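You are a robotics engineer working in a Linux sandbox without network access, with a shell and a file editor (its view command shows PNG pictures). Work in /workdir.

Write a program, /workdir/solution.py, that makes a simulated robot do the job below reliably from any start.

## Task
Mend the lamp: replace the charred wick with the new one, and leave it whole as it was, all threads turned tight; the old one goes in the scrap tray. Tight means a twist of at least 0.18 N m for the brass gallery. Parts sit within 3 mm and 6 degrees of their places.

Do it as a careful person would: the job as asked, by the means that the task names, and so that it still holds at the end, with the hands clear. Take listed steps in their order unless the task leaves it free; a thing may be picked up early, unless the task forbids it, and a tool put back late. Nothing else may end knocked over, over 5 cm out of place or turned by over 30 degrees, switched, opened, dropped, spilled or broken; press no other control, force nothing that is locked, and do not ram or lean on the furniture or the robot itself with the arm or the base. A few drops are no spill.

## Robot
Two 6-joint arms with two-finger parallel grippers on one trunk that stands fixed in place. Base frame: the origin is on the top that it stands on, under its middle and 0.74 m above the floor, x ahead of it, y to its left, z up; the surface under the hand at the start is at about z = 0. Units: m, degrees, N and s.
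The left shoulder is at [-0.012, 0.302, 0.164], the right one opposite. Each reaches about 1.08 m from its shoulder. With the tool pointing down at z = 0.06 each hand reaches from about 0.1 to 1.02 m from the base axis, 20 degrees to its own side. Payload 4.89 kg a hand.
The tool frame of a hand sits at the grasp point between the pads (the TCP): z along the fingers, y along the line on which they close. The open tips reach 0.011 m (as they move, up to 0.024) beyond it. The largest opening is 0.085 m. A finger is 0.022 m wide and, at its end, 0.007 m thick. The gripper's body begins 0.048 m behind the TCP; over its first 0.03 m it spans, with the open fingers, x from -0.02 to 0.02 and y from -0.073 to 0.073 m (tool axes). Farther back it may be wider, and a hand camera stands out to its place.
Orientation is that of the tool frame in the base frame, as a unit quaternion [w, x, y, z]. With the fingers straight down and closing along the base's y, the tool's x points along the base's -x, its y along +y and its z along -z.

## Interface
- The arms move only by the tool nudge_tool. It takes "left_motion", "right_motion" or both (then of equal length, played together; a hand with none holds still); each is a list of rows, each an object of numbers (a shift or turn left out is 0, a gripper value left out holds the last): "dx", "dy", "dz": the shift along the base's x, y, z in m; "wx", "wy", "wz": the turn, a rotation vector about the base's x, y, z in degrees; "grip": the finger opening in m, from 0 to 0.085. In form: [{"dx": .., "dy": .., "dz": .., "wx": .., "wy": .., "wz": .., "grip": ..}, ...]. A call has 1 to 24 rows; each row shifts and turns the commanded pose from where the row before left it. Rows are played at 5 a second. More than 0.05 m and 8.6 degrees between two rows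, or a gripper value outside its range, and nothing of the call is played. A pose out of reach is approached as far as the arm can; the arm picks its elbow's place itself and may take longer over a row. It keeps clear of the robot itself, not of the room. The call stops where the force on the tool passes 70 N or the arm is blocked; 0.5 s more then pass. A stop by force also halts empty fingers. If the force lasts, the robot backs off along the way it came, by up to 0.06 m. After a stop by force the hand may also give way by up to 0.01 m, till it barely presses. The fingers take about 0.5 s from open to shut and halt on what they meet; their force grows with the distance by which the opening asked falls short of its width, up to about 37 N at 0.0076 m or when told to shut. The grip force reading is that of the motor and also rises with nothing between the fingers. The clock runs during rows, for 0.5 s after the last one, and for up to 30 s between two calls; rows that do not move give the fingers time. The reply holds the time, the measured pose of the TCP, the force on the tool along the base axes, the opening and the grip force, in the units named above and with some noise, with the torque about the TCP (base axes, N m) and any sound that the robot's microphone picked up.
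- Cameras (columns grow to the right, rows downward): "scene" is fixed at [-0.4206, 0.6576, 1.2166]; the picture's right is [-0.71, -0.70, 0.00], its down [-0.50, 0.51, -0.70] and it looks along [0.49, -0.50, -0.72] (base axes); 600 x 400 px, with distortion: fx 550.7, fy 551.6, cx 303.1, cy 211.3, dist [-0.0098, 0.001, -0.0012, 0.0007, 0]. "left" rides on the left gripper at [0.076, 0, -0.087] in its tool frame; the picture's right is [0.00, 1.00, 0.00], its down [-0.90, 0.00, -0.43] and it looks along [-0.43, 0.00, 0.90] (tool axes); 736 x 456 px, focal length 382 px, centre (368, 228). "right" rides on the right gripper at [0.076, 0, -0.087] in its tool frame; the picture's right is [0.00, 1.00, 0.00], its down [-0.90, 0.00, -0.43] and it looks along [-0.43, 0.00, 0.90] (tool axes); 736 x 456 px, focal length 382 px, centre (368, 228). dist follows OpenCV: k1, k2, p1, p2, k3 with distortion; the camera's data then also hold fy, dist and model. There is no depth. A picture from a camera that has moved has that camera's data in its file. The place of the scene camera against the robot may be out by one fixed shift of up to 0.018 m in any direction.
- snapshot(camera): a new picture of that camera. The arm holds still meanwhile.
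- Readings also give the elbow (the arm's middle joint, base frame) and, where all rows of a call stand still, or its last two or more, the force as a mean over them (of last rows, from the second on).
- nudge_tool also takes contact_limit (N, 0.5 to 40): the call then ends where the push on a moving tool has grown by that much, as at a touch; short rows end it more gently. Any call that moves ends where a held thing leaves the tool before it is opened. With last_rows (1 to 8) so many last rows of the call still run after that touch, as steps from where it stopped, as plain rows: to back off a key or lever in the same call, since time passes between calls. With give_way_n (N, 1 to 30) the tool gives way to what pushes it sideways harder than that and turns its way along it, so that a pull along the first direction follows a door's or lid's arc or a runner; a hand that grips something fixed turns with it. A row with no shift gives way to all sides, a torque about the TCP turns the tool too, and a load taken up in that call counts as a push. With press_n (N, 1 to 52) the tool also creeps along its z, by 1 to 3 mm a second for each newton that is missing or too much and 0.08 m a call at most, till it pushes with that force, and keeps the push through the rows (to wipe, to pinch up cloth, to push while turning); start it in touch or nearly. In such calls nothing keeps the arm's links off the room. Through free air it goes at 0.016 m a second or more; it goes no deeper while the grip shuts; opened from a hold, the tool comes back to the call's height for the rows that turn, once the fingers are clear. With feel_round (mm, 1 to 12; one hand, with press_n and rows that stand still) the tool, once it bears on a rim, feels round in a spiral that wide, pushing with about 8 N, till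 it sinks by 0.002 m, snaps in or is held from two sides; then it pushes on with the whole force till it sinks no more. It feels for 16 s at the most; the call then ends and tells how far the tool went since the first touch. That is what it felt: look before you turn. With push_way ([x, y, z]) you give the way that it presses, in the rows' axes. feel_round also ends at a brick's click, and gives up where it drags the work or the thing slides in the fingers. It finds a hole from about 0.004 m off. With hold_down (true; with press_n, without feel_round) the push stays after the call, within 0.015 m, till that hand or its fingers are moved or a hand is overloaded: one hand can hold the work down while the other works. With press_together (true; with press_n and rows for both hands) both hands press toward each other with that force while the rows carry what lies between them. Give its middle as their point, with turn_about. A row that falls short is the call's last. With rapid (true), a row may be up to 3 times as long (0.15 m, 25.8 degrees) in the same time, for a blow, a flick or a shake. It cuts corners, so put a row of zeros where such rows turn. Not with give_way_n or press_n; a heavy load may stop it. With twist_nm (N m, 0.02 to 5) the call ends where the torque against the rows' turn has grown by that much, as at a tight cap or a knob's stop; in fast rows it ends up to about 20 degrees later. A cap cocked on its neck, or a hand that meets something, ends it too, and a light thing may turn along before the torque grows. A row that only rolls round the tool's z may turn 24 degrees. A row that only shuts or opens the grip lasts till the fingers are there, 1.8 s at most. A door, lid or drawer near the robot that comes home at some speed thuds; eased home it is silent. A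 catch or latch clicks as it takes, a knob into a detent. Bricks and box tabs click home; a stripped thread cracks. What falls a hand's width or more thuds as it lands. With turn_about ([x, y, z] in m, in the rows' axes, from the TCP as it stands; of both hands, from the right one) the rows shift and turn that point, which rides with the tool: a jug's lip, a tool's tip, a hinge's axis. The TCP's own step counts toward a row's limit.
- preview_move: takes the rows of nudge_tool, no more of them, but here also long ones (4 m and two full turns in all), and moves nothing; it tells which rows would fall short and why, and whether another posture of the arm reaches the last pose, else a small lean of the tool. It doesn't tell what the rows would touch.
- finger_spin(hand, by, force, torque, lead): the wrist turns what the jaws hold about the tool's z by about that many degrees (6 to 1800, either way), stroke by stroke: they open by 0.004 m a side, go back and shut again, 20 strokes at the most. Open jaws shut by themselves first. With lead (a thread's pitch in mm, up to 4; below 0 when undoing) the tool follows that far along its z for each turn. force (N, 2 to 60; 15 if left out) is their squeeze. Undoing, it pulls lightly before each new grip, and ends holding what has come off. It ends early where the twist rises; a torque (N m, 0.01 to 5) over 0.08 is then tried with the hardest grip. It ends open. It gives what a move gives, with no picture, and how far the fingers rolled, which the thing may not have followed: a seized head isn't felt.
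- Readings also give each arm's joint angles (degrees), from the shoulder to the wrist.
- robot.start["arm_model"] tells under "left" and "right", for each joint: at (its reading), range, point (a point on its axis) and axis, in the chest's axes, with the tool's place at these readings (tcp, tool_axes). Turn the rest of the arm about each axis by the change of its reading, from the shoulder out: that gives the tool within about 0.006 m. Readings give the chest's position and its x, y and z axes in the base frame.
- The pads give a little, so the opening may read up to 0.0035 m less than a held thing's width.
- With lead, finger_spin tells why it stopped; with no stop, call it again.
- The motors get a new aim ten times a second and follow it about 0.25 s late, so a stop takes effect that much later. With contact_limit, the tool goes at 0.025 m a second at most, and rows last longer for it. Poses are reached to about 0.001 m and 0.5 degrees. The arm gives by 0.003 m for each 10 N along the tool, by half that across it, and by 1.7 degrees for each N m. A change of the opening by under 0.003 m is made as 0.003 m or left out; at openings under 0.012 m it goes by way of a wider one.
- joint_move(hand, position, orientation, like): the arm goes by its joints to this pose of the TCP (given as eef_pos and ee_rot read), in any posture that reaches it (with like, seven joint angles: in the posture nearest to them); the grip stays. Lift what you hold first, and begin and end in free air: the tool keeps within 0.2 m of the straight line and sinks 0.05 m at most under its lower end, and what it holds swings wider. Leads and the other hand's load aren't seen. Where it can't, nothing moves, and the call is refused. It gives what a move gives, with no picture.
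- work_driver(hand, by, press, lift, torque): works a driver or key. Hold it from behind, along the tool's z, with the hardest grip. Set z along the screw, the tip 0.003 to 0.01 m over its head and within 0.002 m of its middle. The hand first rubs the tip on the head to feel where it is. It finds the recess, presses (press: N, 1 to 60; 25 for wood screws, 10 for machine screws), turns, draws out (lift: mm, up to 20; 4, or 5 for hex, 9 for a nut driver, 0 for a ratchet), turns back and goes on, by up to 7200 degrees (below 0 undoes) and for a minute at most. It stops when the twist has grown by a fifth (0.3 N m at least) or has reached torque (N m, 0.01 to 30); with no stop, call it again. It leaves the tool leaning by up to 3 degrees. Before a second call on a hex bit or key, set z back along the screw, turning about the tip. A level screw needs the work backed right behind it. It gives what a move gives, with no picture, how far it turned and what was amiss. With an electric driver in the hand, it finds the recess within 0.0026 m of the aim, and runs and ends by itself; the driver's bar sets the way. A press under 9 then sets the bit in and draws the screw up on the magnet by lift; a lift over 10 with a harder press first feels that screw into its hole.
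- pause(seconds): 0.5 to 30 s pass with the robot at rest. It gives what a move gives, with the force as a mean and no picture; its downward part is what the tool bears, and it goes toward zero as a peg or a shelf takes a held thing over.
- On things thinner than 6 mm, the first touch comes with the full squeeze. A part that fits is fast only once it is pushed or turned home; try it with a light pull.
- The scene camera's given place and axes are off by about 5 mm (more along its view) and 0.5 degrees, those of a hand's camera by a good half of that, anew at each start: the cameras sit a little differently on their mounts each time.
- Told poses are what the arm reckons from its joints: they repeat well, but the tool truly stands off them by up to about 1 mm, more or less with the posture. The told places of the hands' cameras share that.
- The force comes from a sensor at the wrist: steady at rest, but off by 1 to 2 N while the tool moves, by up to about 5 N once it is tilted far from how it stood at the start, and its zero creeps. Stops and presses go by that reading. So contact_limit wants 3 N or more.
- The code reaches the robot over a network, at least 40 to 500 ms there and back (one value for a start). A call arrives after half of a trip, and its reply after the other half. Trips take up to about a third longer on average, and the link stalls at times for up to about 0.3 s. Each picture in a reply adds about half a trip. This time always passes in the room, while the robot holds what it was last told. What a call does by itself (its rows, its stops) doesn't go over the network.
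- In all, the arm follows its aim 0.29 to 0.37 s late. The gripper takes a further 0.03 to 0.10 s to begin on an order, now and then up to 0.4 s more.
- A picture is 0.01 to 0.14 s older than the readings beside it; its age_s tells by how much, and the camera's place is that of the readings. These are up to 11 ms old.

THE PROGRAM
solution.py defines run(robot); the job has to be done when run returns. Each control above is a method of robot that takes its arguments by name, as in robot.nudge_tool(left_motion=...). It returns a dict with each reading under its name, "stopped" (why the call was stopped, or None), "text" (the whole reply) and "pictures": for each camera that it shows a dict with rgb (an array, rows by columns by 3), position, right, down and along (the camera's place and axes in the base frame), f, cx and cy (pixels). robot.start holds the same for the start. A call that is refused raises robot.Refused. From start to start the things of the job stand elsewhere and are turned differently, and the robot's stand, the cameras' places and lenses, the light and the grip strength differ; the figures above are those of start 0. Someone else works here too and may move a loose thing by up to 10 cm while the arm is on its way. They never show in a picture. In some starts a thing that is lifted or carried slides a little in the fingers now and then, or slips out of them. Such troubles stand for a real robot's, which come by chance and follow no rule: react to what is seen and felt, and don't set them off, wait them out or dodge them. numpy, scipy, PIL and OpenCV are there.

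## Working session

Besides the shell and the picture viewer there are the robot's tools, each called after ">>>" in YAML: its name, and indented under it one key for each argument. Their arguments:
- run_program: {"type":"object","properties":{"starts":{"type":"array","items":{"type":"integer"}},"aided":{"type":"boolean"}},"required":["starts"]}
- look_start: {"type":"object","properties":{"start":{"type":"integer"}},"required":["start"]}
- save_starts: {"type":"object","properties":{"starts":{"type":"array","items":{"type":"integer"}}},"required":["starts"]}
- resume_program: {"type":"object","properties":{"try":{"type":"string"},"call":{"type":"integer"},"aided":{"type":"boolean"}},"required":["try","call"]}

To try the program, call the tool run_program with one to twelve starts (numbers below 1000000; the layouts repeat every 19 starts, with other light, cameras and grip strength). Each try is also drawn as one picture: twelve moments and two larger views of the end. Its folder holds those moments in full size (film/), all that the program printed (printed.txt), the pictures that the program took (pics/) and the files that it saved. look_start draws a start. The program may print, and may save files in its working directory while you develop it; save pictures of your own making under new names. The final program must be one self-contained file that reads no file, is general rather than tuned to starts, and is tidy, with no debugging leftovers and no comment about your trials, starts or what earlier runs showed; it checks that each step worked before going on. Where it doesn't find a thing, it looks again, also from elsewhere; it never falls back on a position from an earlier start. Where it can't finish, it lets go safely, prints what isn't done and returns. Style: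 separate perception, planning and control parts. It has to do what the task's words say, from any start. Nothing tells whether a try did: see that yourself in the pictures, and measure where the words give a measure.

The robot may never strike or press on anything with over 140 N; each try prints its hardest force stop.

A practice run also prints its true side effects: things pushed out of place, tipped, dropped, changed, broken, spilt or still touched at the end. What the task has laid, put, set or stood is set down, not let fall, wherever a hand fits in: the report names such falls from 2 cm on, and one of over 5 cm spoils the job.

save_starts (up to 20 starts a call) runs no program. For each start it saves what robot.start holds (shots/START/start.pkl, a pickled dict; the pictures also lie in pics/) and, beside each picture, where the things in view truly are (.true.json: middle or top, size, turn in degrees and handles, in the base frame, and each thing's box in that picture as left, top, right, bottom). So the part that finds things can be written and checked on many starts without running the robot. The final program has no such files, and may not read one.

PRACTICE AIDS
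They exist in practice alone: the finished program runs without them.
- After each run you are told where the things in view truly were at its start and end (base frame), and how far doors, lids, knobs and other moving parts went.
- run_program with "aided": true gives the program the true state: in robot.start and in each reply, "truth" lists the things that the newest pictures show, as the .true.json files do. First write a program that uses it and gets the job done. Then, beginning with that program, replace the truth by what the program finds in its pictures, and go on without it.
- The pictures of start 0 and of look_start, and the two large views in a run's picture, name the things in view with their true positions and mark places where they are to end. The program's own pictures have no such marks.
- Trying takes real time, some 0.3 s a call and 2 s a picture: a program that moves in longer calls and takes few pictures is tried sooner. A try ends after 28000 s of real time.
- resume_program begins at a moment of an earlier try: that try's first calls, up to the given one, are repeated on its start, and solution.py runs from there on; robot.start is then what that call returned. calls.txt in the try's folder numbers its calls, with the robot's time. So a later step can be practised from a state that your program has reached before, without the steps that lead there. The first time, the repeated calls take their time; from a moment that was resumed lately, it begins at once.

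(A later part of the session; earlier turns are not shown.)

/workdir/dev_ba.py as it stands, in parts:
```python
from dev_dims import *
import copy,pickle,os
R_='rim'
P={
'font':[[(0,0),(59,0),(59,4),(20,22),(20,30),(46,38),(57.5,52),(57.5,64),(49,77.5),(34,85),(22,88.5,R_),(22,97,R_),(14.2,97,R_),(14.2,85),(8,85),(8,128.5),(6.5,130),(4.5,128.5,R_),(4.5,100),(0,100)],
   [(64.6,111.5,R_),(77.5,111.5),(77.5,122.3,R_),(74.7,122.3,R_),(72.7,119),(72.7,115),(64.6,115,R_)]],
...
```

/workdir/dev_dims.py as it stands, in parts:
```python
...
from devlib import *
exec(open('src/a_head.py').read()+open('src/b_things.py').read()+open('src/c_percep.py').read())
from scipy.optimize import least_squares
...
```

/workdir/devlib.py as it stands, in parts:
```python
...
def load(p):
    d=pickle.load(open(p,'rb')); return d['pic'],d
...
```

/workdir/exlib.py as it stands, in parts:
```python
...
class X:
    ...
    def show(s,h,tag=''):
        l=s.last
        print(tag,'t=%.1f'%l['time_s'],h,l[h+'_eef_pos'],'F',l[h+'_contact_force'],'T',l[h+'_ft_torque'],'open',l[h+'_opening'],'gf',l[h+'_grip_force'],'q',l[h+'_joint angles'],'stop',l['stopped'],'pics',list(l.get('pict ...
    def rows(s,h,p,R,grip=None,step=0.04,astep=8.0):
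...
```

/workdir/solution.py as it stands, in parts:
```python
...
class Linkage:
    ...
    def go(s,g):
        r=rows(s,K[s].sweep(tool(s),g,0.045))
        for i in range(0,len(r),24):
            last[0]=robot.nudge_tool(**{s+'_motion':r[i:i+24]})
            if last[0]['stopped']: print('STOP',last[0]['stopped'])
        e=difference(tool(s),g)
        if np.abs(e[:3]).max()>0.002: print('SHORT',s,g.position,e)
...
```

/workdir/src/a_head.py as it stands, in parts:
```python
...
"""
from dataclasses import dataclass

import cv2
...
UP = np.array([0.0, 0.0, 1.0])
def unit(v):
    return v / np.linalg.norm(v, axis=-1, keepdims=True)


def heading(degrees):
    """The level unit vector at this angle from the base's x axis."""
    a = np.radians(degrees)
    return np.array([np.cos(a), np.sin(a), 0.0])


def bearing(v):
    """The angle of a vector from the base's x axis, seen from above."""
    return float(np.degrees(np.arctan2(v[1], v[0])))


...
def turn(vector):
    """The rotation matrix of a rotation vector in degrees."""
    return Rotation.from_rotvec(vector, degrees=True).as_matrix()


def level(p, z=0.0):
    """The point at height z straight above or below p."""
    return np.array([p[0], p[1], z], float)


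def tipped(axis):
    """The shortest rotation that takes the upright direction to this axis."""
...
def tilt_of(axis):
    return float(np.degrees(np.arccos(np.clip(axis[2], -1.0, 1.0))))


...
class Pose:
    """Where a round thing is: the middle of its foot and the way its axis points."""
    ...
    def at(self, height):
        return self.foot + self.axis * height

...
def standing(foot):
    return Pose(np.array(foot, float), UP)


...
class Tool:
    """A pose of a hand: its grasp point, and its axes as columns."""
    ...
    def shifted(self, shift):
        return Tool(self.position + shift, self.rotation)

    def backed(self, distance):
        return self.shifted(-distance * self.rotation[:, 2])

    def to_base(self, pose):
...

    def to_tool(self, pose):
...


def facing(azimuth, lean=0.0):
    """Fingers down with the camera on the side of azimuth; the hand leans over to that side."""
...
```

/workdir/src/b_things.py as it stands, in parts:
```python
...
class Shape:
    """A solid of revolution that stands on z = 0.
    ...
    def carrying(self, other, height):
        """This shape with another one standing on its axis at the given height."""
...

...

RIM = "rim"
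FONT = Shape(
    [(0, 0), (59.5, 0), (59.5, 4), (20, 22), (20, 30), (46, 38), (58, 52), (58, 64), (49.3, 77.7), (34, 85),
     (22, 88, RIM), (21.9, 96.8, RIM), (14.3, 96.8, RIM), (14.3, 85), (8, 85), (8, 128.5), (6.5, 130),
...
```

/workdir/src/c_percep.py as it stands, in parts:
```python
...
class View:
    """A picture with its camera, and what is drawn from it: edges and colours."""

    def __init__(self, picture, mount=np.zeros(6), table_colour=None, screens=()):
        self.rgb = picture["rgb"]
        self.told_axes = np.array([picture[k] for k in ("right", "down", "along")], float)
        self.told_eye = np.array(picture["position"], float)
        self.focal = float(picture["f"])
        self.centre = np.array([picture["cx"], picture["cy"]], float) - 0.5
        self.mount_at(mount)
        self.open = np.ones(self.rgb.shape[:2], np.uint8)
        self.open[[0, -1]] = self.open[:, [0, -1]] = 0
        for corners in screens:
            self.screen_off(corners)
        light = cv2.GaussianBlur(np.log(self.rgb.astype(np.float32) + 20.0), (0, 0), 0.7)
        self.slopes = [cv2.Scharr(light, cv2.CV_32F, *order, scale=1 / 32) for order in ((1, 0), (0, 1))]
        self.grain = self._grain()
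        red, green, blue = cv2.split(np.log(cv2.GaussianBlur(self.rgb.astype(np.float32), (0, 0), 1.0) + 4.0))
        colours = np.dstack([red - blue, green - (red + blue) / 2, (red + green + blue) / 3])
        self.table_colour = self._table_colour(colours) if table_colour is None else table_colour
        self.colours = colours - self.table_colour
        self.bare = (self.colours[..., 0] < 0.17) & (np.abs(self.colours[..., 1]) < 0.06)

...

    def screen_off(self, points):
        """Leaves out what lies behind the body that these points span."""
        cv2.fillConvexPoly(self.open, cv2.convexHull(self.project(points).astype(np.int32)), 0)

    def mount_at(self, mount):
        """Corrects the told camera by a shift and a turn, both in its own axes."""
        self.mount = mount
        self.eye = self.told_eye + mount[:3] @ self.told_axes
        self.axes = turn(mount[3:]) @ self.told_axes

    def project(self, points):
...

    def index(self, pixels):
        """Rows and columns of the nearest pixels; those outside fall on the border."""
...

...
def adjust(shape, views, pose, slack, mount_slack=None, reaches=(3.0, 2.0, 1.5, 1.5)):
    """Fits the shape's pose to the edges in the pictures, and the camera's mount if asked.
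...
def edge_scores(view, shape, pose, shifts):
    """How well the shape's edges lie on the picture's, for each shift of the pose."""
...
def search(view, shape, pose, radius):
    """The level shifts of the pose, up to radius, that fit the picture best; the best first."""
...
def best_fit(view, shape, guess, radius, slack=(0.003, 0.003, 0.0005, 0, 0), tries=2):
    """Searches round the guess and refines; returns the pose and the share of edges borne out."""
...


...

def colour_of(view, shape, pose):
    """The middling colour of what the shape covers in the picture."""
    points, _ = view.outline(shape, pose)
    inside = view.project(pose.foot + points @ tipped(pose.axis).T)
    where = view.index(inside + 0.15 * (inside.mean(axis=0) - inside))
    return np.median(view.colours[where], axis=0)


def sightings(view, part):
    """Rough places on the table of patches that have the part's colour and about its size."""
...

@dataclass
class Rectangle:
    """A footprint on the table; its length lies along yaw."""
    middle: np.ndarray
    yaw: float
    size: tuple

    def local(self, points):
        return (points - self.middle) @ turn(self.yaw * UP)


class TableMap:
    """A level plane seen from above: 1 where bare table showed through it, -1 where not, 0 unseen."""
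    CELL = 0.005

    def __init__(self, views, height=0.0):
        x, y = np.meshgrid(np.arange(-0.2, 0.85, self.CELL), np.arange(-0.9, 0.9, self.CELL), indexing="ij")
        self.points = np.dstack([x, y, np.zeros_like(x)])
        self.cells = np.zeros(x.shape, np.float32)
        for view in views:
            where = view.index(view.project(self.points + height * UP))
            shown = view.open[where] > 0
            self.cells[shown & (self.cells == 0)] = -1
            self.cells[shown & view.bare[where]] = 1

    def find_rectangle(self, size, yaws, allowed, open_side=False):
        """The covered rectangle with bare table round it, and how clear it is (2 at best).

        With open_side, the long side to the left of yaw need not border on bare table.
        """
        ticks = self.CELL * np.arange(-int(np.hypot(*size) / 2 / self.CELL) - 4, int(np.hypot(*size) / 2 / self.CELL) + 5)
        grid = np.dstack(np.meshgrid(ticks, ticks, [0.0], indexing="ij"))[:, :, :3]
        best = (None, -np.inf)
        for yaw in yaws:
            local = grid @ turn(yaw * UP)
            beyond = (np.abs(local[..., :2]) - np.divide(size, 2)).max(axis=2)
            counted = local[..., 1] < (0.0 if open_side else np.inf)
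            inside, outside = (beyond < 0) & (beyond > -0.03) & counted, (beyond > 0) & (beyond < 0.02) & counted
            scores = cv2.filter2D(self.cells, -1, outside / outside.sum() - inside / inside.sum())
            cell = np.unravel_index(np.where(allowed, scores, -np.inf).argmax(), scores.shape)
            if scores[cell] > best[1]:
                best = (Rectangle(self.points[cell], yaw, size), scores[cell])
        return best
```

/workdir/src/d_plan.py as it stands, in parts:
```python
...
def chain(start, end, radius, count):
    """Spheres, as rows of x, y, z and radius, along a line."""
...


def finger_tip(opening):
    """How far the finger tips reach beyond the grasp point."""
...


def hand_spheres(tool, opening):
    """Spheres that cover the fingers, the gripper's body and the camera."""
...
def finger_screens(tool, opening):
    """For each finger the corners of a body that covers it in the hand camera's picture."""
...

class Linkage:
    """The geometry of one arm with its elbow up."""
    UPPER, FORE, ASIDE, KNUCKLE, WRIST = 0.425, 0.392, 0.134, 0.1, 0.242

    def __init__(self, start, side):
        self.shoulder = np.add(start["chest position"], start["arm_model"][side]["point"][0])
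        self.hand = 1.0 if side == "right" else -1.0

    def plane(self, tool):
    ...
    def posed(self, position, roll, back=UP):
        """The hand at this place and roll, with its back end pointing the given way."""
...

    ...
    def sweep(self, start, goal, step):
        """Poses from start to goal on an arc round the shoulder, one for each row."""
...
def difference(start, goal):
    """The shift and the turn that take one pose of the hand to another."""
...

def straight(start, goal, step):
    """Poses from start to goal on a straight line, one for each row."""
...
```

View /workdir/viz/a.png

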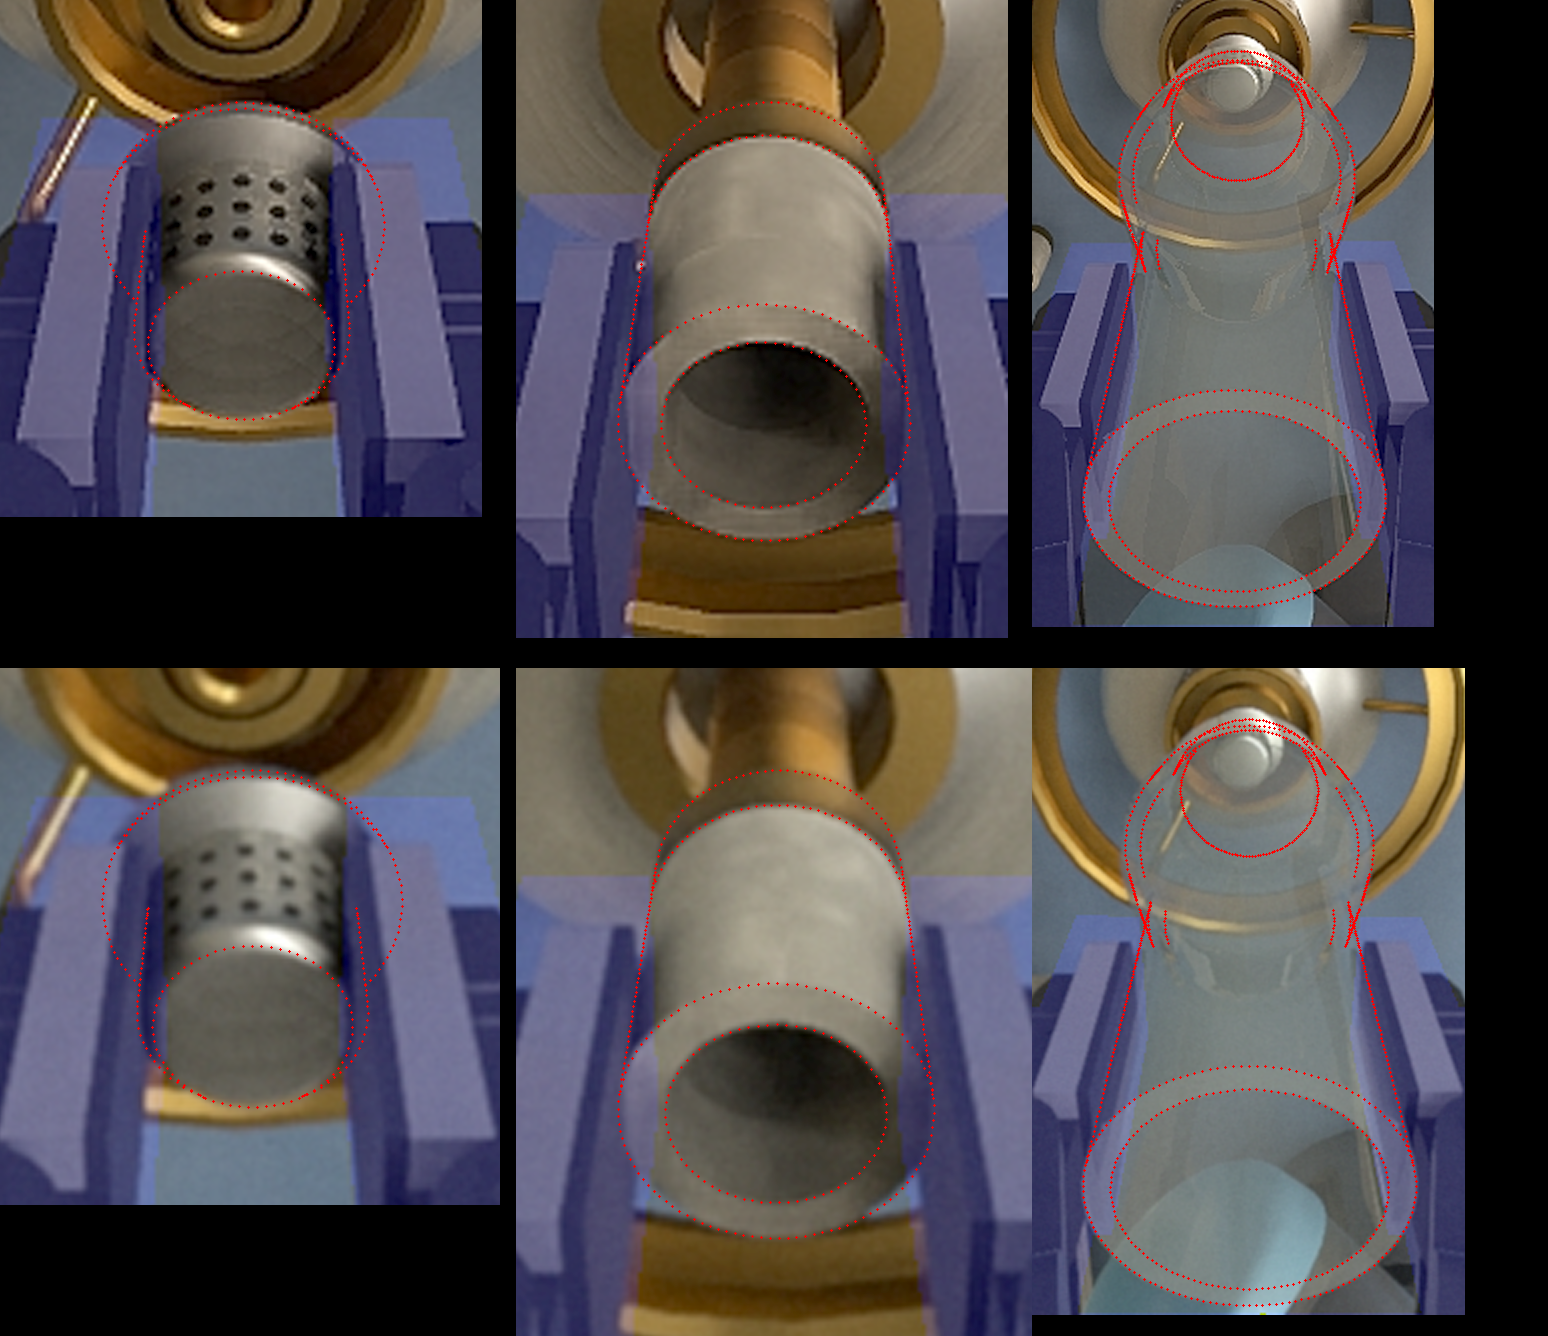

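```bash
cd /workdir; python - <<'EOF'
s=open('src/a_head.py').read()
s=s.replace("from dataclasses import dataclass\n","import copy\nfrom dataclasses import dataclass\nfrom functools import lru_cache\n")
open('src/a_head.py','w').write(s)

s=open('src/b_things.py').read()
a=s.index('\n\nRIM = "rim"')
s=s[:a]+'''
    def hull(self, pose):
        """Points that span the solid in this pose."""
        outer = cv2.convexHull(self.corners.astype(np.float32))[:, 0]
        points = np.vstack([outer[:, :1] * heading(a) + outer[:, 1:] * UP for a in range(0, 360, 30)])
        return pose.foot + points @ tipped(pose.axis).T

    def distance(self, pose, points):
        """How far each point is from the solid's surface."""
        height = (points - pose.foot) @ pose.axis
        radius = np.linalg.norm(points - pose.foot - height[:, None] * pose.axis, axis=1)
        offset = np.c_[radius, height][:, None] - self.corners
        share = np.clip((offset * self.sides).sum(axis=2) / (self.sides ** 2).sum(axis=1), 0, 1)
        return np.linalg.norm(offset - share[..., None] * self.sides, axis=2).min(axis=1)


@dataclass(frozen=True, eq=False)
class Part:
    """A part of the lamp that comes off."""
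    name: str
    shape: Shape
    seat: float     # height of its foot in the lamp
    hold: float     # height of the hand's grasp point over its foot
    width: float    # its width between the fingers
    weight: float   # in newtons
    colours: tuple  # least and greatest warmth, greenness and lightness, against the table's


RIM = "rim"
FONT = Shape(
    [(0, 0), (59.5, 0), (59.5, 4), (20, 22), (20, 30), (46, 38), (58, 52), (58, 64), (49.3, 77.7), (34, 85),
     (22, 88, RIM), (21.9, 96.8, RIM), (14.3, 96.8, RIM), (14.3, 85), (8, 85), (8, 128.5), (6.5, 130),
     (4.6, 128.3, RIM), (4.6, 100), (0, 100)],
    [(65, 111.8, RIM), (77.7, 111.8), (77.7, 122.5, RIM), (74.9, 122.7, RIM), (73, 119), (73, 115),
     (64.8, 114.8, RIM)])
SLEEVE = Shape([(8.4, 0), (12, 0, RIM), (12, 7.2, RIM), (12, 36, RIM), (8.4, 36, RIM)])

OLD_WICK = Part("charred wick", SLEEVE, 0.085, 0.045, 0.024, 0.1, ((0.25, -0.1, -4), (1.2, 0.15, -0.3)))
NEW_WICK = Part("new wick", SLEEVE, 0.085, 0.045, 0.024, 0.1, ((0.3, -0.05, -1), (0.8, 0.15, 2)))
GALLERY = Part(
    "gallery",
    Shape([(14, 0), (27, 0, RIM), (26.9, 38, RIM), (24.3, 38, RIM), (23, 35), (23, 25), (17, 25),
           (17, 37.3, RIM), (13, 42.8, RIM), (9.2, 42.8, RIM), (9.2, 18), (14, 16)]),
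    0.085, 0.037, 0.054, 1.1, ((0.8, 0.05, -4), (4, 0.8, 2)))
THIMBLE = Part(
    "thimble",
    Shape([(0, 0), (4, 0), (4, 12), (12.7, 12), (13, 13.6, RIM), (9, 15), (9, 28.5), (7.7, 30.2, RIM), (0, 30.2)]),
    0.118, 0.0415, 0.018, 0.2, ((0.25, -0.05, -1.5), (0.8, 0.15, 2)))
CHIMNEY = Part(
    "chimney",
    Shape(glass=[[(19, 0), (21, 0), (22, 14), (27, 28), (28.4, 40), (24.7, 54), (19.3, 72),
                  (19.4, 135, RIM), (16.2, 135, RIM), (16.2, 72), (25, 40)]]),
    0.110, 0.115, 0.0385, 1.2, ((0.08, -0.02, -0.6), (0.45, 0.1, 0.8)))
SHADE = Part(
    "shade",
    Shape([(68, 0), (72, 0, RIM), (71.6, 12.3), (66.8, 28), (57.3, 44.2), (44, 58), (27.5, 70),
           (28, 88, RIM), (23.8, 88, RIM), (24.3, 73, RIM), (41, 56), (54, 42), (63, 27)]),
    0.115, 0.093, 0.056, 2.8, ((-1, 0.18, -3), (0.5, 2, 2)))

PITCH, THREAD_TURN = 0.002, 1080.0  # the gallery's thread
TRAY_SIZE, TRAY_HEIGHT, TRAY_FLOOR = (0.13, 0.10), 0.025, 0.004
LEAFLET_SIZE, LEAFLET_TOP = (0.42, 0.193), (0.056, 0.265)  # the top edge lies behind the middle


@lru_cache(maxsize=None)
def lamp_with(*parts):
    """The shape of the font with these parts in their seats."""
    return lamp_with(*parts[:-1]).carrying(parts[-1].shape, parts[-1].seat) if parts else FONT
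'''
open('src/b_things.py','w').write(s)

s=open('src/c_percep.py').read()
s=s.replace("table_colour=None, screens=()):","table_colour=None):").replace('''        for corners in screens:
            self.screen_off(corners)
''','')
a=s.index("    def screen_off"); b=s.index("    def mount_at")
s=s[:a]+'''    def behind(self, bodies):
        """This view without what the bodies hide; each is given by points that span it."""
        view = copy.copy(self)
        view.open = self.open.copy()
        for points in bodies:
            cv2.fillConvexPoly(view.open, cv2.convexHull(self.project(points).astype(np.int32)), 0)
        return view

'''+s[b:]
s=s.replace('''def colour_of(view''','''def in_fingers(view, tool, shape, held):
    """How a thing sits between the fingers, in the tool's frame, and the share of edges borne out.

    held is how it sat before. Between flat pads it can only slide, and swing about the closing line.
    """
    x, z = np.meshgrid(np.arange(-0.01, 0.0101, 0.0005), np.arange(-0.008, 0.0161, 0.001))
    shifts = np.c_[x.ravel(), np.zeros(x.size), z.ravel()] @ tool.rotation.T
    pivot = np.array([0.0, 0.0, 0.012])
    guesses = []
    for swing in (0, -5, 5, -10, 10, -16, 16):
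        swung = turn([0.0, swing, 0.0])
        pose = tool.to_base(Pose(pivot + swung @ (held.foot - pivot), swung @ held.axis))
        scores = edge_scores(view, shape, pose, shifts)
        guesses.append((scores.max() - 0.003 * abs(swing), Pose(pose.foot + shifts[scores.argmax()], pose.axis)))
    slack = (0.002, 0.002, 0.002, 0.03, 0.03)
    kept = adjust(shape, [view], tool.to_base(held), slack)
    moved = adjust(shape, [view], max(guesses, key=lambda guess: guess[0])[1], slack)
    pose, share = moved if moved[1] > kept[1] + 0.05 else kept
    return tool.to_tool(pose), share


def colour_of(view''')
s=s.replace('''@dataclass
class Rectangle:''','''def recognise(view, part, place, radius):
    """The part standing within radius of a place, or None."""
    best, least = None, 0.42 if part is CHIMNEY else 0.55
    for guess in search(view, part.shape, standing(place), radius)[:3]:
        pose, share = adjust(part.shape, [view], guess, (0.003, 0.003, 0.0005, 0, 0))
        colour = colour_of(view, part.shape, pose)
        if share > least and (colour > part.colours[0]).all() and (colour < part.colours[1]).all():
            if part is not THIMBLE or best_fit(view, SLEEVE, pose, 0.008)[1] < share:
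                best, least = pose, share
    return best


@dataclass
class Rectangle:''')
s=s.replace('''        return (points - self.middle) @ turn(self.yaw * UP)
''','''        return (points - self.middle) @ turn(self.yaw * UP)

    def point(self, along, across):
        return self.middle + along * heading(self.yaw) + across * heading(self.yaw + 90)
''')
s=s.replace('''        ticks = self.CELL * np.arange(-int(np.hypot(*size) / 2 / self.CELL) - 4, int(np.hypot(*size) / 2 / self.CELL) + 5)
''','''        half = int(np.hypot(*size) / 2 / self.CELL) + 4
        ticks = self.CELL * np.arange(-half, half + 1)
''')
open('src/c_percep.py','w').write(s)

s=open('src/d_plan.py').read()
s=s.replace('''class Linkage:''','''def pad_screens(tool, opening):
    """Only the near halves of the pads, which is all that hides a thing between them."""
    tip, gap = finger_tip(opening) + 0.001, opening / 2
    pad = [(x, y, z) for x in (0.004, 0.012) for y in (gap - 0.0003, gap + 0.012) for z in (tip, tip - 0.038)]
    return [tool.position + np.array(pad) * [1, side, 1] @ tool.rotation.T for side in (-1, 1)]


class Linkage:''')
s+='''

@dataclass
class Load:
    """A part in the fingers, with its pose in the tool's frame."""
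    part: Part
    pose: Pose

    def setting(self, foot, azimuth):
        """The pose of the hand that stands the part upright with its foot here."""
        rotation = facing(azimuth)
        rotation = tipped(rotation @ self.pose.axis).T @ rotation
        return Tool(foot - rotation @ self.pose.foot, rotation)


def grasp_of(part, pose, azimuth, lean=0.0):
    """The pose of the hand that takes the part, leaning about the middle of the pads' touch."""
    rotation = tipped(pose.axis) @ facing(azimuth, lean)
    touch = finger_tip(part.width) - 0.008
    return Tool(pose.at(part.hold - touch) - touch * rotation[:, 2], rotation)


class World:
    """What is known to stand where, and the room that this leaves for the working arm."""
    MAST = np.vstack([chain((0.01, 0, 0.1), (-0.15, 0, 0.72), 0.025, 16),
                      chain((-0.06, 0, 0.085), (0.055, 0, 0.085), 0.035, 5), [[0, 0, 0.02, 0.055]]])

    def __init__(self, linkage):
        self.linkage = linkage
        self.lamp = self.tray = self.leaflet = self.table = None
        self.fitted = [OLD_WICK, GALLERY, THIMBLE, CHIMNEY, SHADE]
        self.loose = {}
        self.other_arm = np.zeros((0, 4))

    @property
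    def lamp_shape(self):
        return lamp_with(*self.fitted)

    def gaps(self, spheres, apart_from=()):
        """For each sphere its distance from the nearest thing."""
        points = spheres[:, :3]
        robot = np.vstack([self.MAST, self.other_arm])
        gaps = [(np.linalg.norm(points[:, None] - robot[:, :3], axis=2) - robot[:, 3]).min(axis=1)]
        gaps += [part.shape.distance(pose, points) for part, pose in self.loose.items() if part not in apart_from]
        if self.lamp is not None and FONT not in apart_from:
            gaps.append(self.lamp_shape.distance(self.lamp, points))
        if self.table is not None:
            gaps.append(self.table.far_edge - points[:, 0])
        if self.tray is not None:
            beyond = (np.abs(self.tray.local(points)[:, :2]) - np.divide(TRAY_SIZE, 2)).max(axis=1)
            gaps.append(np.hypot(beyond, np.maximum(points[:, 2] - TRAY_HEIGHT, 0)))
        if self.leaflet is not None:
            along, across, height = self.leaflet.local(points).T
            run, rise = unit(np.array([LEAFLET_TOP[0] + LEAFLET_SIZE[1] / 2, LEAFLET_TOP[1]]))
            face = run * height - rise * (across + LEAFLET_SIZE[1] / 2)
            cut = np.max([face, across - LEAFLET_SIZE[1] / 2, height - LEAFLET_TOP[1]], axis=0)
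            gaps.append(np.hypot(np.maximum(cut, 0), np.maximum(np.abs(along) - LEAFLET_SIZE[0] / 2, 0)) - 0.008)
        return np.min(gaps, axis=0) - spheres[:, 3]

    def clearance(self, tools, opening, load=None, apart_from=()):
        """The least room round the working arm in these poses."""
        spheres = np.vstack([body for tool in tools for body in (hand_spheres(tool, opening), self.linkage.spheres(tool))])
        if (spheres[:, 2] - spheres[:, 3]).min() < 0.001:
            return -1.0
        if load is not None:
            points = np.vstack([load.part.shape.hull(tool.to_base(load.pose)) for tool in tools])
            spheres = np.vstack([spheres, np.c_[points, np.zeros(len(points))]])
        return self.gaps(spheres, apart_from).min()

    def route(self, start, goal, opening, load, step):
        """Poses that lead up from start, over everything on the table and down to goal."""
        def depth(tool):
            spheres = hand_spheres(tool, opening)
            lowest = (spheres[:, 2] - spheres[:, 3]).min()
            if load is not None:
                lowest = min(lowest, load.part.shape.hull(tool.to_base(load.pose))[:, 2].min())
            return tool.position[2] - lowest

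        over = max(CHIMNEY.shape.height, self.lamp_shape.height) + 0.02 + max(depth(start), depth(goal))
        best, most = None, -np.inf
        for height in max(over, start.position[2], goal.position[2]) + np.arange(0, 0.19, 0.03):
            first, last = (Tool(level(tool.position, height), tool.rotation) for tool in (start, goal))
            arc = self.linkage.sweep(first, last, step)
            room = self.clearance(arc[::2], opening, load)
            if room > most + 0.002:
                best, most = straight(start, first, step) + [first] + arc + [last] + straight(last, goal, step), room
            if room > 0.015:
                break
        return best, most

    def ranked(self, options, opening, load=None, apart_from=()):
        """Those of the (cost, tool) options that can be entered along the fingers, the best first."""
        ranks = []
        for cost, tool in options:
            roll = abs(self.linkage.roll(tool))
            if roll < 150:
                room = self.clearance([tool.backed(back) for back in (0, 0.03, 0.07, 0.11, 0.15)],
                                      opening, load, apart_from)
                if room > 0.003:
                    ranks.append((cost + roll / 900 + max(0.0, 0.035 - room) / 0.012, tool))
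        return sorted(ranks, key=lambda rank: rank[0])

    def free_spots(self, part):
        """Places on bare table for setting the part down, the best first."""
        bare = cv2.distanceTransform((self.table.cells > 0).astype(np.uint8), cv2.DIST_L2, 5) * self.table.CELL
        spots = self.table.points[::3, ::3][bare[::3, ::3] > part.shape.radius + 0.03]
        from_shoulder = np.linalg.norm(level(self.linkage.shoulder) - spots, axis=1)
        spots = spots[(from_shoulder > 0.33) & (from_shoulder < 0.7) & (spots[:, 0] > 0.2)]
        room = np.min([self.gaps(np.c_[spots + height * UP, np.full(len(spots), radius)])
                       for height, radius in ((0.02, part.shape.radius), (0.11, 0.06), (0.2, 0.06))], axis=0)
        cost = np.linalg.norm(spots - level(self.lamp.foot), axis=1) - 8 * np.minimum(room, 0.08)
        return spots[np.argsort(cost)]
'''
open('src/d_plan.py','w').write(s)
s=open('src/c_percep.py').read()
s=s.replace('''            self.cells[shown & view.bare[where]] = 1
''','''            self.cells[shown & view.bare[where]] = 1
        self.far_edge = x[(self.cells > 0).sum(axis=1) > 40].max(initial=0.0)
''')
open('src/c_percep.py','w').write(s)
EOF
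cat > src/e_ctrl.py <<'EOF'

# ---------------------------------------------------------------------------
# Control
# ---------------------------------------------------------------------------

class Trouble(Exception):
    """A step did not work."""


class Arm:
    """One arm with its fingers and its camera."""
    STILL = np.zeros(6)
    WIDE = 0.085

    def __init__(self, robot, side):
        self.robot, self.side, self.reply = robot, side, robot.start
        self.linkage = Linkage(robot.start, side)
        self.mount, self.table_colour = np.zeros(6), None
        self.load = None

    def reading(self, name):
        return np.array(self.reply[f"{self.side}_{name}"], float)

    @property
    def tool(self):
        return Tool(self.reading("eef_pos"), Rotation.from_quat(np.roll(self.reading("ee_rot"), -1)).as_matrix())

    @property
    def opening(self):
        return float(self.reading("opening"))

    @property
    def carried(self):
        """The pose of the load in the base frame."""
        return self.tool.to_base(self.load.pose)

    def _motion(self, rows):
        keys = ("dx", "dy", "dz", "wx", "wy", "wz")
        return {f"{self.side}_motion": [dict(zip(keys, map(float, row))) for row in rows]}

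    def _rows(self, tools):
        return [difference(a, b) for a, b in zip([self.tool] + tools, tools)]

    def play(self, rows, **options):
        """Plays rows of shifts and turns; returns whether they were stopped on the way."""
        for first in range(0, len(rows), 24):
            self.reply = self.robot.nudge_tool(**self._motion(rows[first:first + 24]), **options)
            stopped = self.reply["stopped"]
            if self.load and ("left the tool" in (stopped or "") or self.opening < self.load.part.width - 0.006):
                name, self.load = self.load.part.name, None
                raise Trouble(f"the {name} slipped out of the fingers")
            if stopped:
                return True
        return False

    def can_follow(self, tools):
        sample = tools[::-(1 + len(tools) // 20)][::-1]
        return "fall short" not in self.robot.preview_move(**self._motion(self._rows(sample)))["text"]

    def follow(self, tools):
        """Moves through free air along these poses."""
        stopped = self.play(self._rows(tools) + [self.STILL])
        miss = difference(self.tool, tools[-1])
        if stopped or np.linalg.norm(miss[:3]) > 0.005 or np.linalg.norm(miss[3:]) > 3.0:
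            raise Trouble(f"the {self.side} hand did not get where it was sent")

    def move(self, goal, step=0.025):
        self.follow(straight(self.tool, goal, step))

    def settle(self, goal, point=np.zeros(3)):
        """Takes up the joints' play, till a point in the tool's frame stands just where it does at goal."""
        for _ in range(4):
            miss = difference(self.tool, goal)
            if np.linalg.norm(miss[3:]) < 0.4:
                miss[3:] = 0.0
                miss[:3] += (goal.rotation - self.tool.rotation) @ point
                if np.linalg.norm(miss[:2]) < 0.0002:
                    return
            self.play([miss, self.STILL])

    def slide(self, shift, step, limit=None):
        """Shifts the hand in a straight line; with a limit in newtons, returns whether it met that force."""
        count = int(np.linalg.norm(shift) / step) + 1
        rows = [np.r_[shift / count, 0, 0, 0]] * count
        return self.play(rows, **({} if limit is None else {"contact_limit": limit}))

    def twist(self, degrees, step, push, limit=None):
        """Turns the hand about the upright, bearing down; returns how far, and whether it met the limit."""
        count = int(abs(degrees) / step) + 1
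        before = self.linkage.roll(self.tool)
        met = self.play([self.STILL] * 3 + [np.r_[0, 0, 0, UP * degrees / count]] * count, press_n=push,
                        **({} if limit is None else {"twist_nm": limit}))
        return abs(self.linkage.roll(self.tool) - before), met

    def open_to(self, opening):
        self.reply = self.robot.nudge_tool(**{f"{self.side}_motion": [{"grip": float(min(opening, self.WIDE))}]})

    def grip(self, part, pose):
        """Shuts the fingers on the part that stands in this pose."""
        self.open_to(part.width - 0.01 if part.width > 0.022 else 0.0)
        if abs(self.opening - part.width) > 0.0045:
            raise Trouble(f"the fingers did not shut on the {part.name}")
        held = self.tool.to_tool(pose)
        self.load = Load(part, Pose(held.foot * [1, 0, 1], unit(held.axis * [1, 0, 1])))

    def let_go(self):
        self.load = None
        self.open_to(self.opening + 0.014)

    def look(self):
        """Takes a picture, measures the load in it, and returns the view of all the rest."""
        picture = self.robot.snapshot(camera=self.side)["pictures"][self.side]
        view = View(picture, self.mount, self.table_colour)
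        self.table_colour = view.table_colour
        bodies = finger_screens(self.tool, self.opening)
        if self.load:
            shape = self.load.part.shape
            pose, share = in_fingers(view.behind(pad_screens(self.tool, self.opening)), self.tool, shape, self.load.pose)
            if share > 0.3:
                self.load.pose = pose
            bodies.append(shape.hull(self.carried))
        return view.behind(bodies)
EOF
cat > src/f_job.py <<'EOF'

# ---------------------------------------------------------------------------
# The job
# ---------------------------------------------------------------------------

class Mender:
    """Does the job with the right hand; the left one helps to look and then keeps out of the way."""
    RESTS = (Tool(np.array([0.42, 0.50, 0.50]), facing(90)), Tool(np.array([0.35, 0.14, 0.62]), facing(150)))
    OUTLOOKS = (("right", (0.36, -0.30, 0.42), 90), ("left", (0.33, 0.10, 0.44), -75),
                ("left", (0.22, 0.10, 0.44), 30), ("left", (0.42, 0.50, 0.50), 90),
                ("right", (0.33, -0.20, 0.42), -90), ("right", (0.22, 0.02, 0.42), -90))
    ATTEMPTS = 6
    TIGHT = 0.3

    def __init__(self, robot):
        self.arm, self.other = Arm(robot, "right"), Arm(robot, "left")
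        self.world = World(self.arm.linkage)
        self.rest = None
        self.done = []

    def mend(self):
        self.survey()
        self.calibrate()
        for part in (SHADE, CHIMNEY, THIMBLE, GALLERY):
            self.carry(part, self.park)
        self.carry(OLD_WICK, self.scrap)
        for part in (NEW_WICK, GALLERY, THIMBLE, CHIMNEY, SHADE):
            self.carry(part, self.fit)
        self.withdraw()

    def carry(self, part, put):
        """Takes the part from wherever it is and puts it away, trying again after trouble."""
        for _ in range(self.ATTEMPTS):
            try:
                if self.arm.load is None:
                    self.take(part)
                put(part)
                return
            except Trouble as trouble:
                print(f"{trouble}; trying again")
                self.recover(part)
        raise Trouble(f"the {part.name} could not be dealt with")

    # Moving

    def travel(self, goal):
        arm = self.arm
        if np.linalg.norm((goal.position - arm.tool.position)[:2]) < 0.02 and \
                np.linalg.norm(difference(arm.tool, goal)[3:]) < 20:
            return arm.move(goal)
        route, room = self.world.route(arm.tool, goal, arm.opening, arm.load, 0.03 if arm.load else 0.045)
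        if room < 0:
            raise Trouble("there is no clear way for the hand")
        arm.follow(route)

    def rest_other(self, rest):
        if rest is not self.rest:
            self.other.follow(self.other.linkage.sweep(self.other.tool, rest, 0.045))
            self.assume_rest(rest)
            self.rest = rest

    def assume_rest(self, rest):
        self.world.other_arm = np.vstack([self.other.linkage.spheres(rest), hand_spheres(rest, Arm.WIDE)])

    def choose(self, options, opening, apart_from=()):
        """The best of the (cost, tool) options that the arm can reach, with the other arm clear of it."""
        arm, world = self.arm, self.world
        ranks = []
        for rest in self.RESTS:
            self.assume_rest(rest)
            ranks += [(cost + 0.5 * (rest is not self.rest), tool, rest)
                      for cost, tool in world.ranked(options, opening, arm.load, apart_from)]
        self.assume_rest(self.rest)
        for _, tool, rest in sorted(ranks, key=lambda rank: rank[0])[:40]:
            self.rest_other(rest)
            route, room = world.route(arm.tool, tool.backed(0.15), opening, arm.load, 0.045)
            if room > 0 and arm.can_follow(route + [tool.backed(0.05), tool]):
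                return tool
        raise Trouble("the hand cannot get there")

    def over_lamp(self, height, roll=60.0):
        return self.arm.linkage.posed(level(self.world.lamp.foot, height), roll)

    def withdraw(self):
        self.travel(self.arm.linkage.posed(np.array([0.33, -0.22, 0.42]), 60.0))

    # Looking

    def survey(self):
        """Looks over the table from both hands and notes where everything is."""
        world, views = self.world, []
        for side, position, azimuth in self.OUTLOOKS:
            arm = self.arm if side == "right" else self.other
            arm.follow(arm.linkage.sweep(arm.tool, Tool(np.array(position), facing(azimuth)), 0.045))
            views.append(arm.look())
        self.rest_other(self.RESTS[0])
        fits = [best_fit(view, world.lamp_shape, standing(level(place)), 0.07, tries=1)
                for view in views for place in sightings(view, SHADE)]
        world.lamp = max(fits, key=lambda fit: fit[1])[0]
        world.table = TableMap(views)
        x = world.table.points[..., 0]
        leaflet, clear = world.table.find_rectangle(LEAFLET_SIZE, range(-135, -44, 2), (x > 0.2) & (x < 0.55), True)
        world.leaflet = leaflet if clear > 1.0 else None
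        self.find_tray(views)
        for view in views[::-1]:
            for place in sightings(view, NEW_WICK):
                if NEW_WICK not in world.loose and world.gaps(np.r_[place, 0][None])[0] > 0.005:
                    pose = recognise(view, NEW_WICK, place, 0.02)
                    if pose:
                        world.loose[NEW_WICK] = pose

    def find_tray(self, views):
        world, rims = self.world, TableMap(views, TRAY_HEIGHT)
        taken = [world.lamp.foot, np.zeros(3), self.arm.linkage.shoulder, self.other.linkage.shoulder]
        allowed = np.all([np.linalg.norm(rims.points - level(place), axis=2) > 0.1 for place in taken], axis=0)
        tray, clear = rims.find_rectangle(TRAY_SIZE, range(0, 180, 4), allowed)
        if clear > 1.3:
            world.tray = tray
        return clear > 1.3

    def look_at_lamp(self, height, roll=60.0):
        """Goes over the lamp and finds its exact place; follows it if it has been moved."""
        world = self.world
        for _ in range(3):
            self.travel(self.over_lamp(height, roll))
            view = self.arm.look()
            if self.find_lamp(view) < 0.008:
                return view
        raise Trouble("the lamp is not to be found")

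    def find_lamp(self, view):
        """Updates the lamp's place from a picture; returns by how much it changed."""
        world = self.world
        for radius in (0.01, 0.15):
            pose, share = best_fit(view, world.lamp_shape, standing(level(world.lamp.foot)), radius)
            if share > 0.42:
                change, world.lamp = np.linalg.norm(pose.foot - world.lamp.foot), pose
                return change
        return np.inf

    def calibrate(self):
        """Finds the hand camera's true mount by looking at the lamp from all round."""
        self.look_at_lamp(0.36)
        views = []
        for height, roll in ((0.36, 120), (0.29, 60), (0.36, 0), (0.29, -60), (0.36, -120), (0.29, -170), (0.29, 150)):
            goal = self.over_lamp(height, roll)
            self.arm.follow(self.arm.linkage.sweep(self.arm.tool, goal, 0.04))
            views.append(self.arm.look())
        self.arm.mount, self.world.lamp, share = calibrate(views, self.world.lamp_shape, self.world.lamp)
        if share < 0.42:
            raise Trouble("the hand's camera could not be checked")

    def find_loose(self, view, part):
        """Updates a loose part's place from a picture; returns by how much it changed."""
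        known = self.world.loose[part]
        for radius in (0.012, 0.14):
            pose = recognise(view, part, known.foot, radius)
            if pose:
                self.world.loose[part] = pose
                return np.linalg.norm(pose.foot - known.foot)
        return np.inf

    # Taking

    def take(self, part):
        if part in self.world.fitted:
            self.take_from_lamp(part)
        else:
            self.take_from_table(part)

    def close_in(self, part, pose, grasp):
        """Lowers the open fingers round the part and grips it."""
        arm = self.arm
        arm.open_to(part.width + 0.02)
        near = grasp.backed(part.shape.height - part.hold + 0.03)
        arm.move(near)
        arm.settle(near)
        if arm.slide(grasp.position - near.position, 0.005, 5.0):
            raise Trouble(f"the fingers met something beside the {part.name}")
        arm.grip(part, pose)

    def take_from_lamp(self, part):
        arm, world = self.arm, self.world
        self.rest_other(self.RESTS[0])
        arm.open_to(Arm.WIDE)
        self.look_at_lamp(max(part.seat + part.hold + 0.06, world.lamp_shape.height + 0.04))
        pose = standing(level(world.lamp.foot, part.seat))
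        if part is GALLERY:
            self.unscrew()
        else:
            self.close_in(part, pose, self.over_lamp(part.seat + part.hold))
        below = lamp_with(*world.fitted[:-1]).height
        if arm.slide((below + 0.004 - arm.carried.foot[2]) * UP, 0.005, part.weight + 3.5):
            raise Trouble(f"the {part.name} does not come off")
        arm.slide(0.016 * UP, 0.008)
        world.fitted.remove(part)
        world.loose[part] = pose

    def unscrew(self):
        arm, turned = self.arm, 0.0
        while turned < THREAD_TURN + 60:
            start = self.regrip_gallery(min(turned, THREAD_TURN) / 360 * PITCH, -150.0)
            if turned == 0:
                turned += arm.twist(50, 3.0, 22.0)[0]
            turned += arm.twist(150 - arm.linkage.roll(arm.tool), 18.0, 5.0)[0]

    def regrip_gallery(self, risen, roll):
        arm = self.arm
        pose = standing(level(self.world.lamp.foot, GALLERY.seat + risen))
        grasp = self.over_lamp(pose.foot[2] + GALLERY.hold, roll)
        if arm.load:
            arm.let_go()
            arm.move(Tool(grasp.position, arm.tool.rotation))
            arm.follow(arm.linkage.sweep(arm.tool, grasp, 0.02))
            arm.settle(grasp)
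            arm.grip(GALLERY, pose)
        else:
            arm.follow(arm.linkage.sweep(arm.tool, grasp.backed(0.05), 0.02))
            self.close_in(GALLERY, pose, grasp)

    def take_from_table(self, part):
        arm, world = self.arm, self.world
        for _ in range(4):
            pose = world.loose[part]
            options = [(abs(lean) / 12, grasp_of(part, pose, azimuth, lean))
                       for azimuth in range(0, 360, 15) for lean in (0, 12, -12, 24, -24, 36)]
            grasp = self.choose(options, part.width + 0.02, (part,))
            arm.open_to(part.width + 0.02)
            self.travel(grasp.backed(0.15))
            if self.find_loose(arm.look(), part) > 0.008:
                continue
            arm.move(grasp.backed(0.06).shifted(world.loose[part].foot - pose.foot))
            if self.find_loose(arm.look(), part) > 0.008:
                continue
            grasp = grasp.shifted(level(world.loose[part].foot - pose.foot))
            self.close_in(part, world.loose[part], grasp)
            arm.slide(-0.03 * grasp.rotation[:, 2], 0.005)
            arm.move(grasp.backed(0.12))
            return
        raise Trouble(f"the {part.name} is not to be found")

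    # Putting

    def lower(self, part, setting, floor):
        """Lowers the load till it stands on the floor under it, and lets go."""
        arm = self.arm
        arm.move(setting.backed(0.03))
        arm.look()
        setting = arm.load.setting(level(arm.tool.shifted(0.03 * setting.rotation[:, 2]).to_base(arm.load.pose).foot, floor),
                                   bearing(setting.rotation[:, 0]))
        arm.move(setting.shifted(0.008 * UP))
        if not arm.slide(-0.016 * UP, 0.002, 3.0) or abs(arm.carried.foot[2] - floor) > 0.005:
            raise Trouble(f"the {part.name} did not come to stand")
        self.world.loose[part] = standing(level(arm.carried.foot, floor))
        arm.let_go()
        arm.slide(-0.06 * arm.tool.rotation[:, 2], 0.01)
        if self.find_loose(arm.look(), part) > 0.008:
            raise Trouble(f"the {part.name} does not stand where it was put")

    def park(self, part):
        self.world.loose.pop(part, None)
        spots = self.world.free_spots(part)[:60:20]
        options = [(0.1 * k, self.arm.load.setting(spot, azimuth))
                   for k, spot in enumerate(spots) for azimuth in range(0, 360, 15)]
        setting = self.choose(options, part.width + 0.02)
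        self.travel(setting.backed(0.12))
        self.lower(part, setting, 0.0)

    def scrap(self, part):
        arm, world = self.arm, self.world
        world.loose.pop(part, None)
        for _ in range(3):
            before = world.tray
            self.travel(arm.linkage.posed(level(before.middle, 0.27), 60.0))
            if self.find_tray([arm.look()]) and np.linalg.norm(world.tray.middle - before.middle) < 0.02:
                break
        else:
            raise Trouble("the tray is not to be found")
        options = [(np.hypot(along, across) * 30, arm.load.setting(world.tray.point(along, across) + TRAY_FLOOR * UP, azimuth))
                   for along in (0, -0.03, 0.03) for across in (0, -0.016, 0.016) for azimuth in range(0, 360, 45)]
        setting = self.choose(options, part.width + 0.014)
        self.travel(setting.backed(0.12))
        self.lower(part, setting, TRAY_FLOOR)

    def fit(self, part):
        arm, world = self.arm, self.world
        world.loose.pop(part, None)
        if tilt_of(-arm.load.pose.axis) > 6:
            self.park(part)
            self.take(part)
            world.loose.pop(part, None)
        top = world.lamp_shape.height
        self.look_at_lamp(top + 0.02 + part.hold)
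        self.rest_other(self.RESTS[0])
        seat = part.seat + (THREAD_TURN / 360 * PITCH if part is GALLERY else 0.0)
        for attempt in range(8):
            offset = 0.0005 * np.sqrt(attempt) * heading(137.5 * attempt)
            entry = arm.load.setting(level(world.lamp.foot + offset, top + 0.004), bearing(arm.tool.rotation[:, 0]))
            arm.move(entry)
            arm.settle(entry, arm.load.pose.foot)
            arm.slide((seat - 0.004 - arm.carried.foot[2]) * UP, 0.003, 3.5)
            if abs(arm.carried.foot[2] - seat) < 0.0025:
                break
            print("stuck", part.name, arm.carried.foot[2] - seat)
            arm.slide((top + 0.02 - arm.carried.foot[2]) * UP, 0.005)
            self.find_lamp(arm.look())
        else:
            raise Trouble(f"the {part.name} does not go into its seat")
        world.fitted.append(part)
        if part is GALLERY:
            self.screw_tight()
        arm.let_go()
        arm.slide(0.06 * UP, 0.01)
        arm.open_to(Arm.WIDE)
        view = arm.look()
        self.find_lamp(view)
        pose, share = adjust(part.shape, [view], standing(level(world.lamp.foot, part.seat)), (0.002, 0.002, 0.002, 0.03, 0.03))
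        print("seated", part.name, (pose.foot - level(world.lamp.foot, part.seat)) * 1000, tilt_of(pose.axis), share)

    def screw_tight(self):
        arm, turned = self.arm, 0.0
        for _ in range(7):
            self.regrip_gallery(max(THREAD_TURN - turned, 0) / 360 * PITCH, 150.0)
            far, met = arm.twist(-300, 12.0, 10.0, 0.13)
            turned += far
            if met:
                break
        self.regrip_gallery(0.0, 60.0)
        far, met = arm.twist(-40, 2.0, 22.0, self.TIGHT)
        print("tight", turned, far, met, arm.reading("ft_torque"))

    def recover(self, part):
        raise Trouble("no recovery")


def run(robot):
    mender = Mender(robot)
    try:
        mender.mend()
    except Trouble as trouble:
        print(f"Not done: {trouble}.")
EOF
cat > src/z_debug.py <<'EOF'

# ---- development only
import pickle, traceback, time as _time
np.set_printoptions(suppress=True,precision=2,linewidth=200)
class Spy:
    def __init__(s,robot):
        s.r=robot; s.start=robot.start; s.Refused=robot.Refused; s.log=[]; s.n=0; s.T={}; s.rel={}; s.last=robot.start; s.m=None; s.events=[]
        s.note(robot.start,'start')
    def note(s,r,name):
        if 'right_eef_pos' in r: s.last=r
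        tcp=np.array(s.last['right_eef_pos']); q=s.last['right_ee_rot']; R=Rotation.from_quat(list(q[1:])+[q[0]]).as_matrix()
        for t in r.get('truth') or []:
            if 'centre' not in t: continue
            n=t['name']; c=np.array(t['centre']); old=s.T.get(n); s.T[n]=t
            held=s.m and s.m.arm.load and s.m.arm.load.part.name.split()[-1] in n and (('wick' not in n) or s.m.arm.load.part.name==n)
            if held:
                rel=(c-tcp)@R
                if n in s.rel and (np.linalg.norm(rel-s.rel[n][0])>0.002 or abs(t['tilt']-s.rel[n][1])>2):
                    s.ev('SLIDE %s %s -> %s tilt %s at %s'%(n,s.rel[n][0]*1000,rel*1000,t['tilt'],tcp)); del s.rel[n]
                s.rel.setdefault(n,(rel,t['tilt']))
            else:
                if old and (np.linalg.norm(c-old['centre'])>0.003 or abs(t['tilt']-old['tilt'])>3):
                    s.ev('MOVE %s %s -> %s tilt %s yaw %s->%s tcp %s'%(n,old['centre'],t['centre'],t['tilt'],old['yaw'],t['yaw'],tcp))
                s.rel.pop(n,None)
    def ev(s,x):
        x='#%d t=%.0f %s'%(s.n,s.last['time_s'],x); s.events.append(x); print('EVENT',x)
    def __getattr__(s,name):
        def call(**kw):
            r=getattr(s.r,name)(**kw); s.n+=1
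            k={a:b for a,b in r.items() if a!='pictures'}
            if r.get('pictures'): k['pictures']={c:{a:b for a,b in p.items() if a!='rgb'} for c,p in r['pictures'].items()}
            s.log.append((name,kw,k)); s.note(r,name)
            if name=='nudge_tool' and 'right_motion' in kw:
                m=kw['right_motion']; tot=[sum(x.get(a,0) for x in m) for a in('dx','dy','dz','wz')]
                print('   #%d t=%.0f n=%d d=%s %s-> %s F %s Tz %s op %s %s %s %s'%(s.n,r['time_s'],len(m),np.array(tot)*[1000,1000,1000,1],{a:b for a,b in kw.items() if a!='right_motion'} or m[0].get('grip',''),np.array(r['right_eef_pos'])*1000,r['right_contact_force'],r['right_ft_torque'][2],r['right_opening'],r['right_grip_force'],(r['stopped'] or '')[:90],[ (a,r[a]) for a in r if 'sound' in a or 'reach' in a or 'heard' in a] or ''))
            if name=='preview_move': print('   #%d preview'%s.n,r['text'][:150])
            return r
        return call
def _trace(cls,name,show=None):
    f=getattr(cls,name)
    def g(self,*a,**k):
        if not show: print('>>',name,*[getattr(x,'name',getattr(x,'__name__','')) for x in a])
        r=f(self,*a,**k)
        if show: show(self,r,*a)
        return r
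    setattr(cls,name,g)
for _n in ('survey','calibrate','take','park','scrap','fit','recover','withdraw'): _trace(Mender,_n)
_trace(Mender,'find_lamp',lambda s,r,*a:print('  lamp',s.world.lamp.foot*1000,'change %.1f'%(r*1000)))
_trace(Mender,'find_loose',lambda s,r,v,p:print('  loose',p.name,s.world.loose[p].foot*1000,'change %.1f'%(r*1000)))
_trace(Mender,'choose',lambda s,r,*a:print('  chose',r.position*1000,'roll %.0f lean %.0f'%(s.arm.linkage.roll(r),tilt_of(-r.rotation[:,2])),'rest',s.rest.position))
_if=in_fingers
def in_fingers(*a):
    r=_if(*a); print('  held',r[0].foot*1000,np.degrees(r[0].axis[:2]),'q %.2f'%r[1]); return r
_run=run
def run(robot):
    spy=Spy(robot); init=Mender.__init__
    def i2(self,r): init(self,r); spy.m=self
    Mender.__init__=i2; t=_time.process_time()
    try: _run(spy)
    except Exception: traceback.print_exc(file=__import__('sys').stdout)
    finally:
        pickle.dump(({a:b for a,b in robot.start.items() if a!='pictures'},spy.log),open('log.pkl','wb'))
        print('mount',spy.m.arm.mount*([1000]*3+[1]*3),'cpu %.0f'%(_time.process_time()-t)); print(' '*1500); print('EVENTS',len(spy.events))
EOF
cat > mk.sh <<'EOF'
#!/bin/bash
cd /workdir
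if [ "$1" = final ]; then cat src/[a-f]_*.py > solution.py; else cat src/[a-f]_*.py src/z_debug.py > solution.py; fi
python -c "import solution"
EOF
chmod +x mk.sh; ./mk.sh; df -h /workdir | tail -1; ls runs/017_start56/pics
```

```text
/dev/vda        252G  2.1G   80G   3% /
000_left.json
000_left.png
000_right.json
000_right.png
000_scene.json
000_scene.png
002_right.json
002_right.png
005_left.json
005_left.png
009_left.json
009_left.png
012_left.json
012_left.png
015_right.json
015_right.png
017_right.json
017_right.png
```

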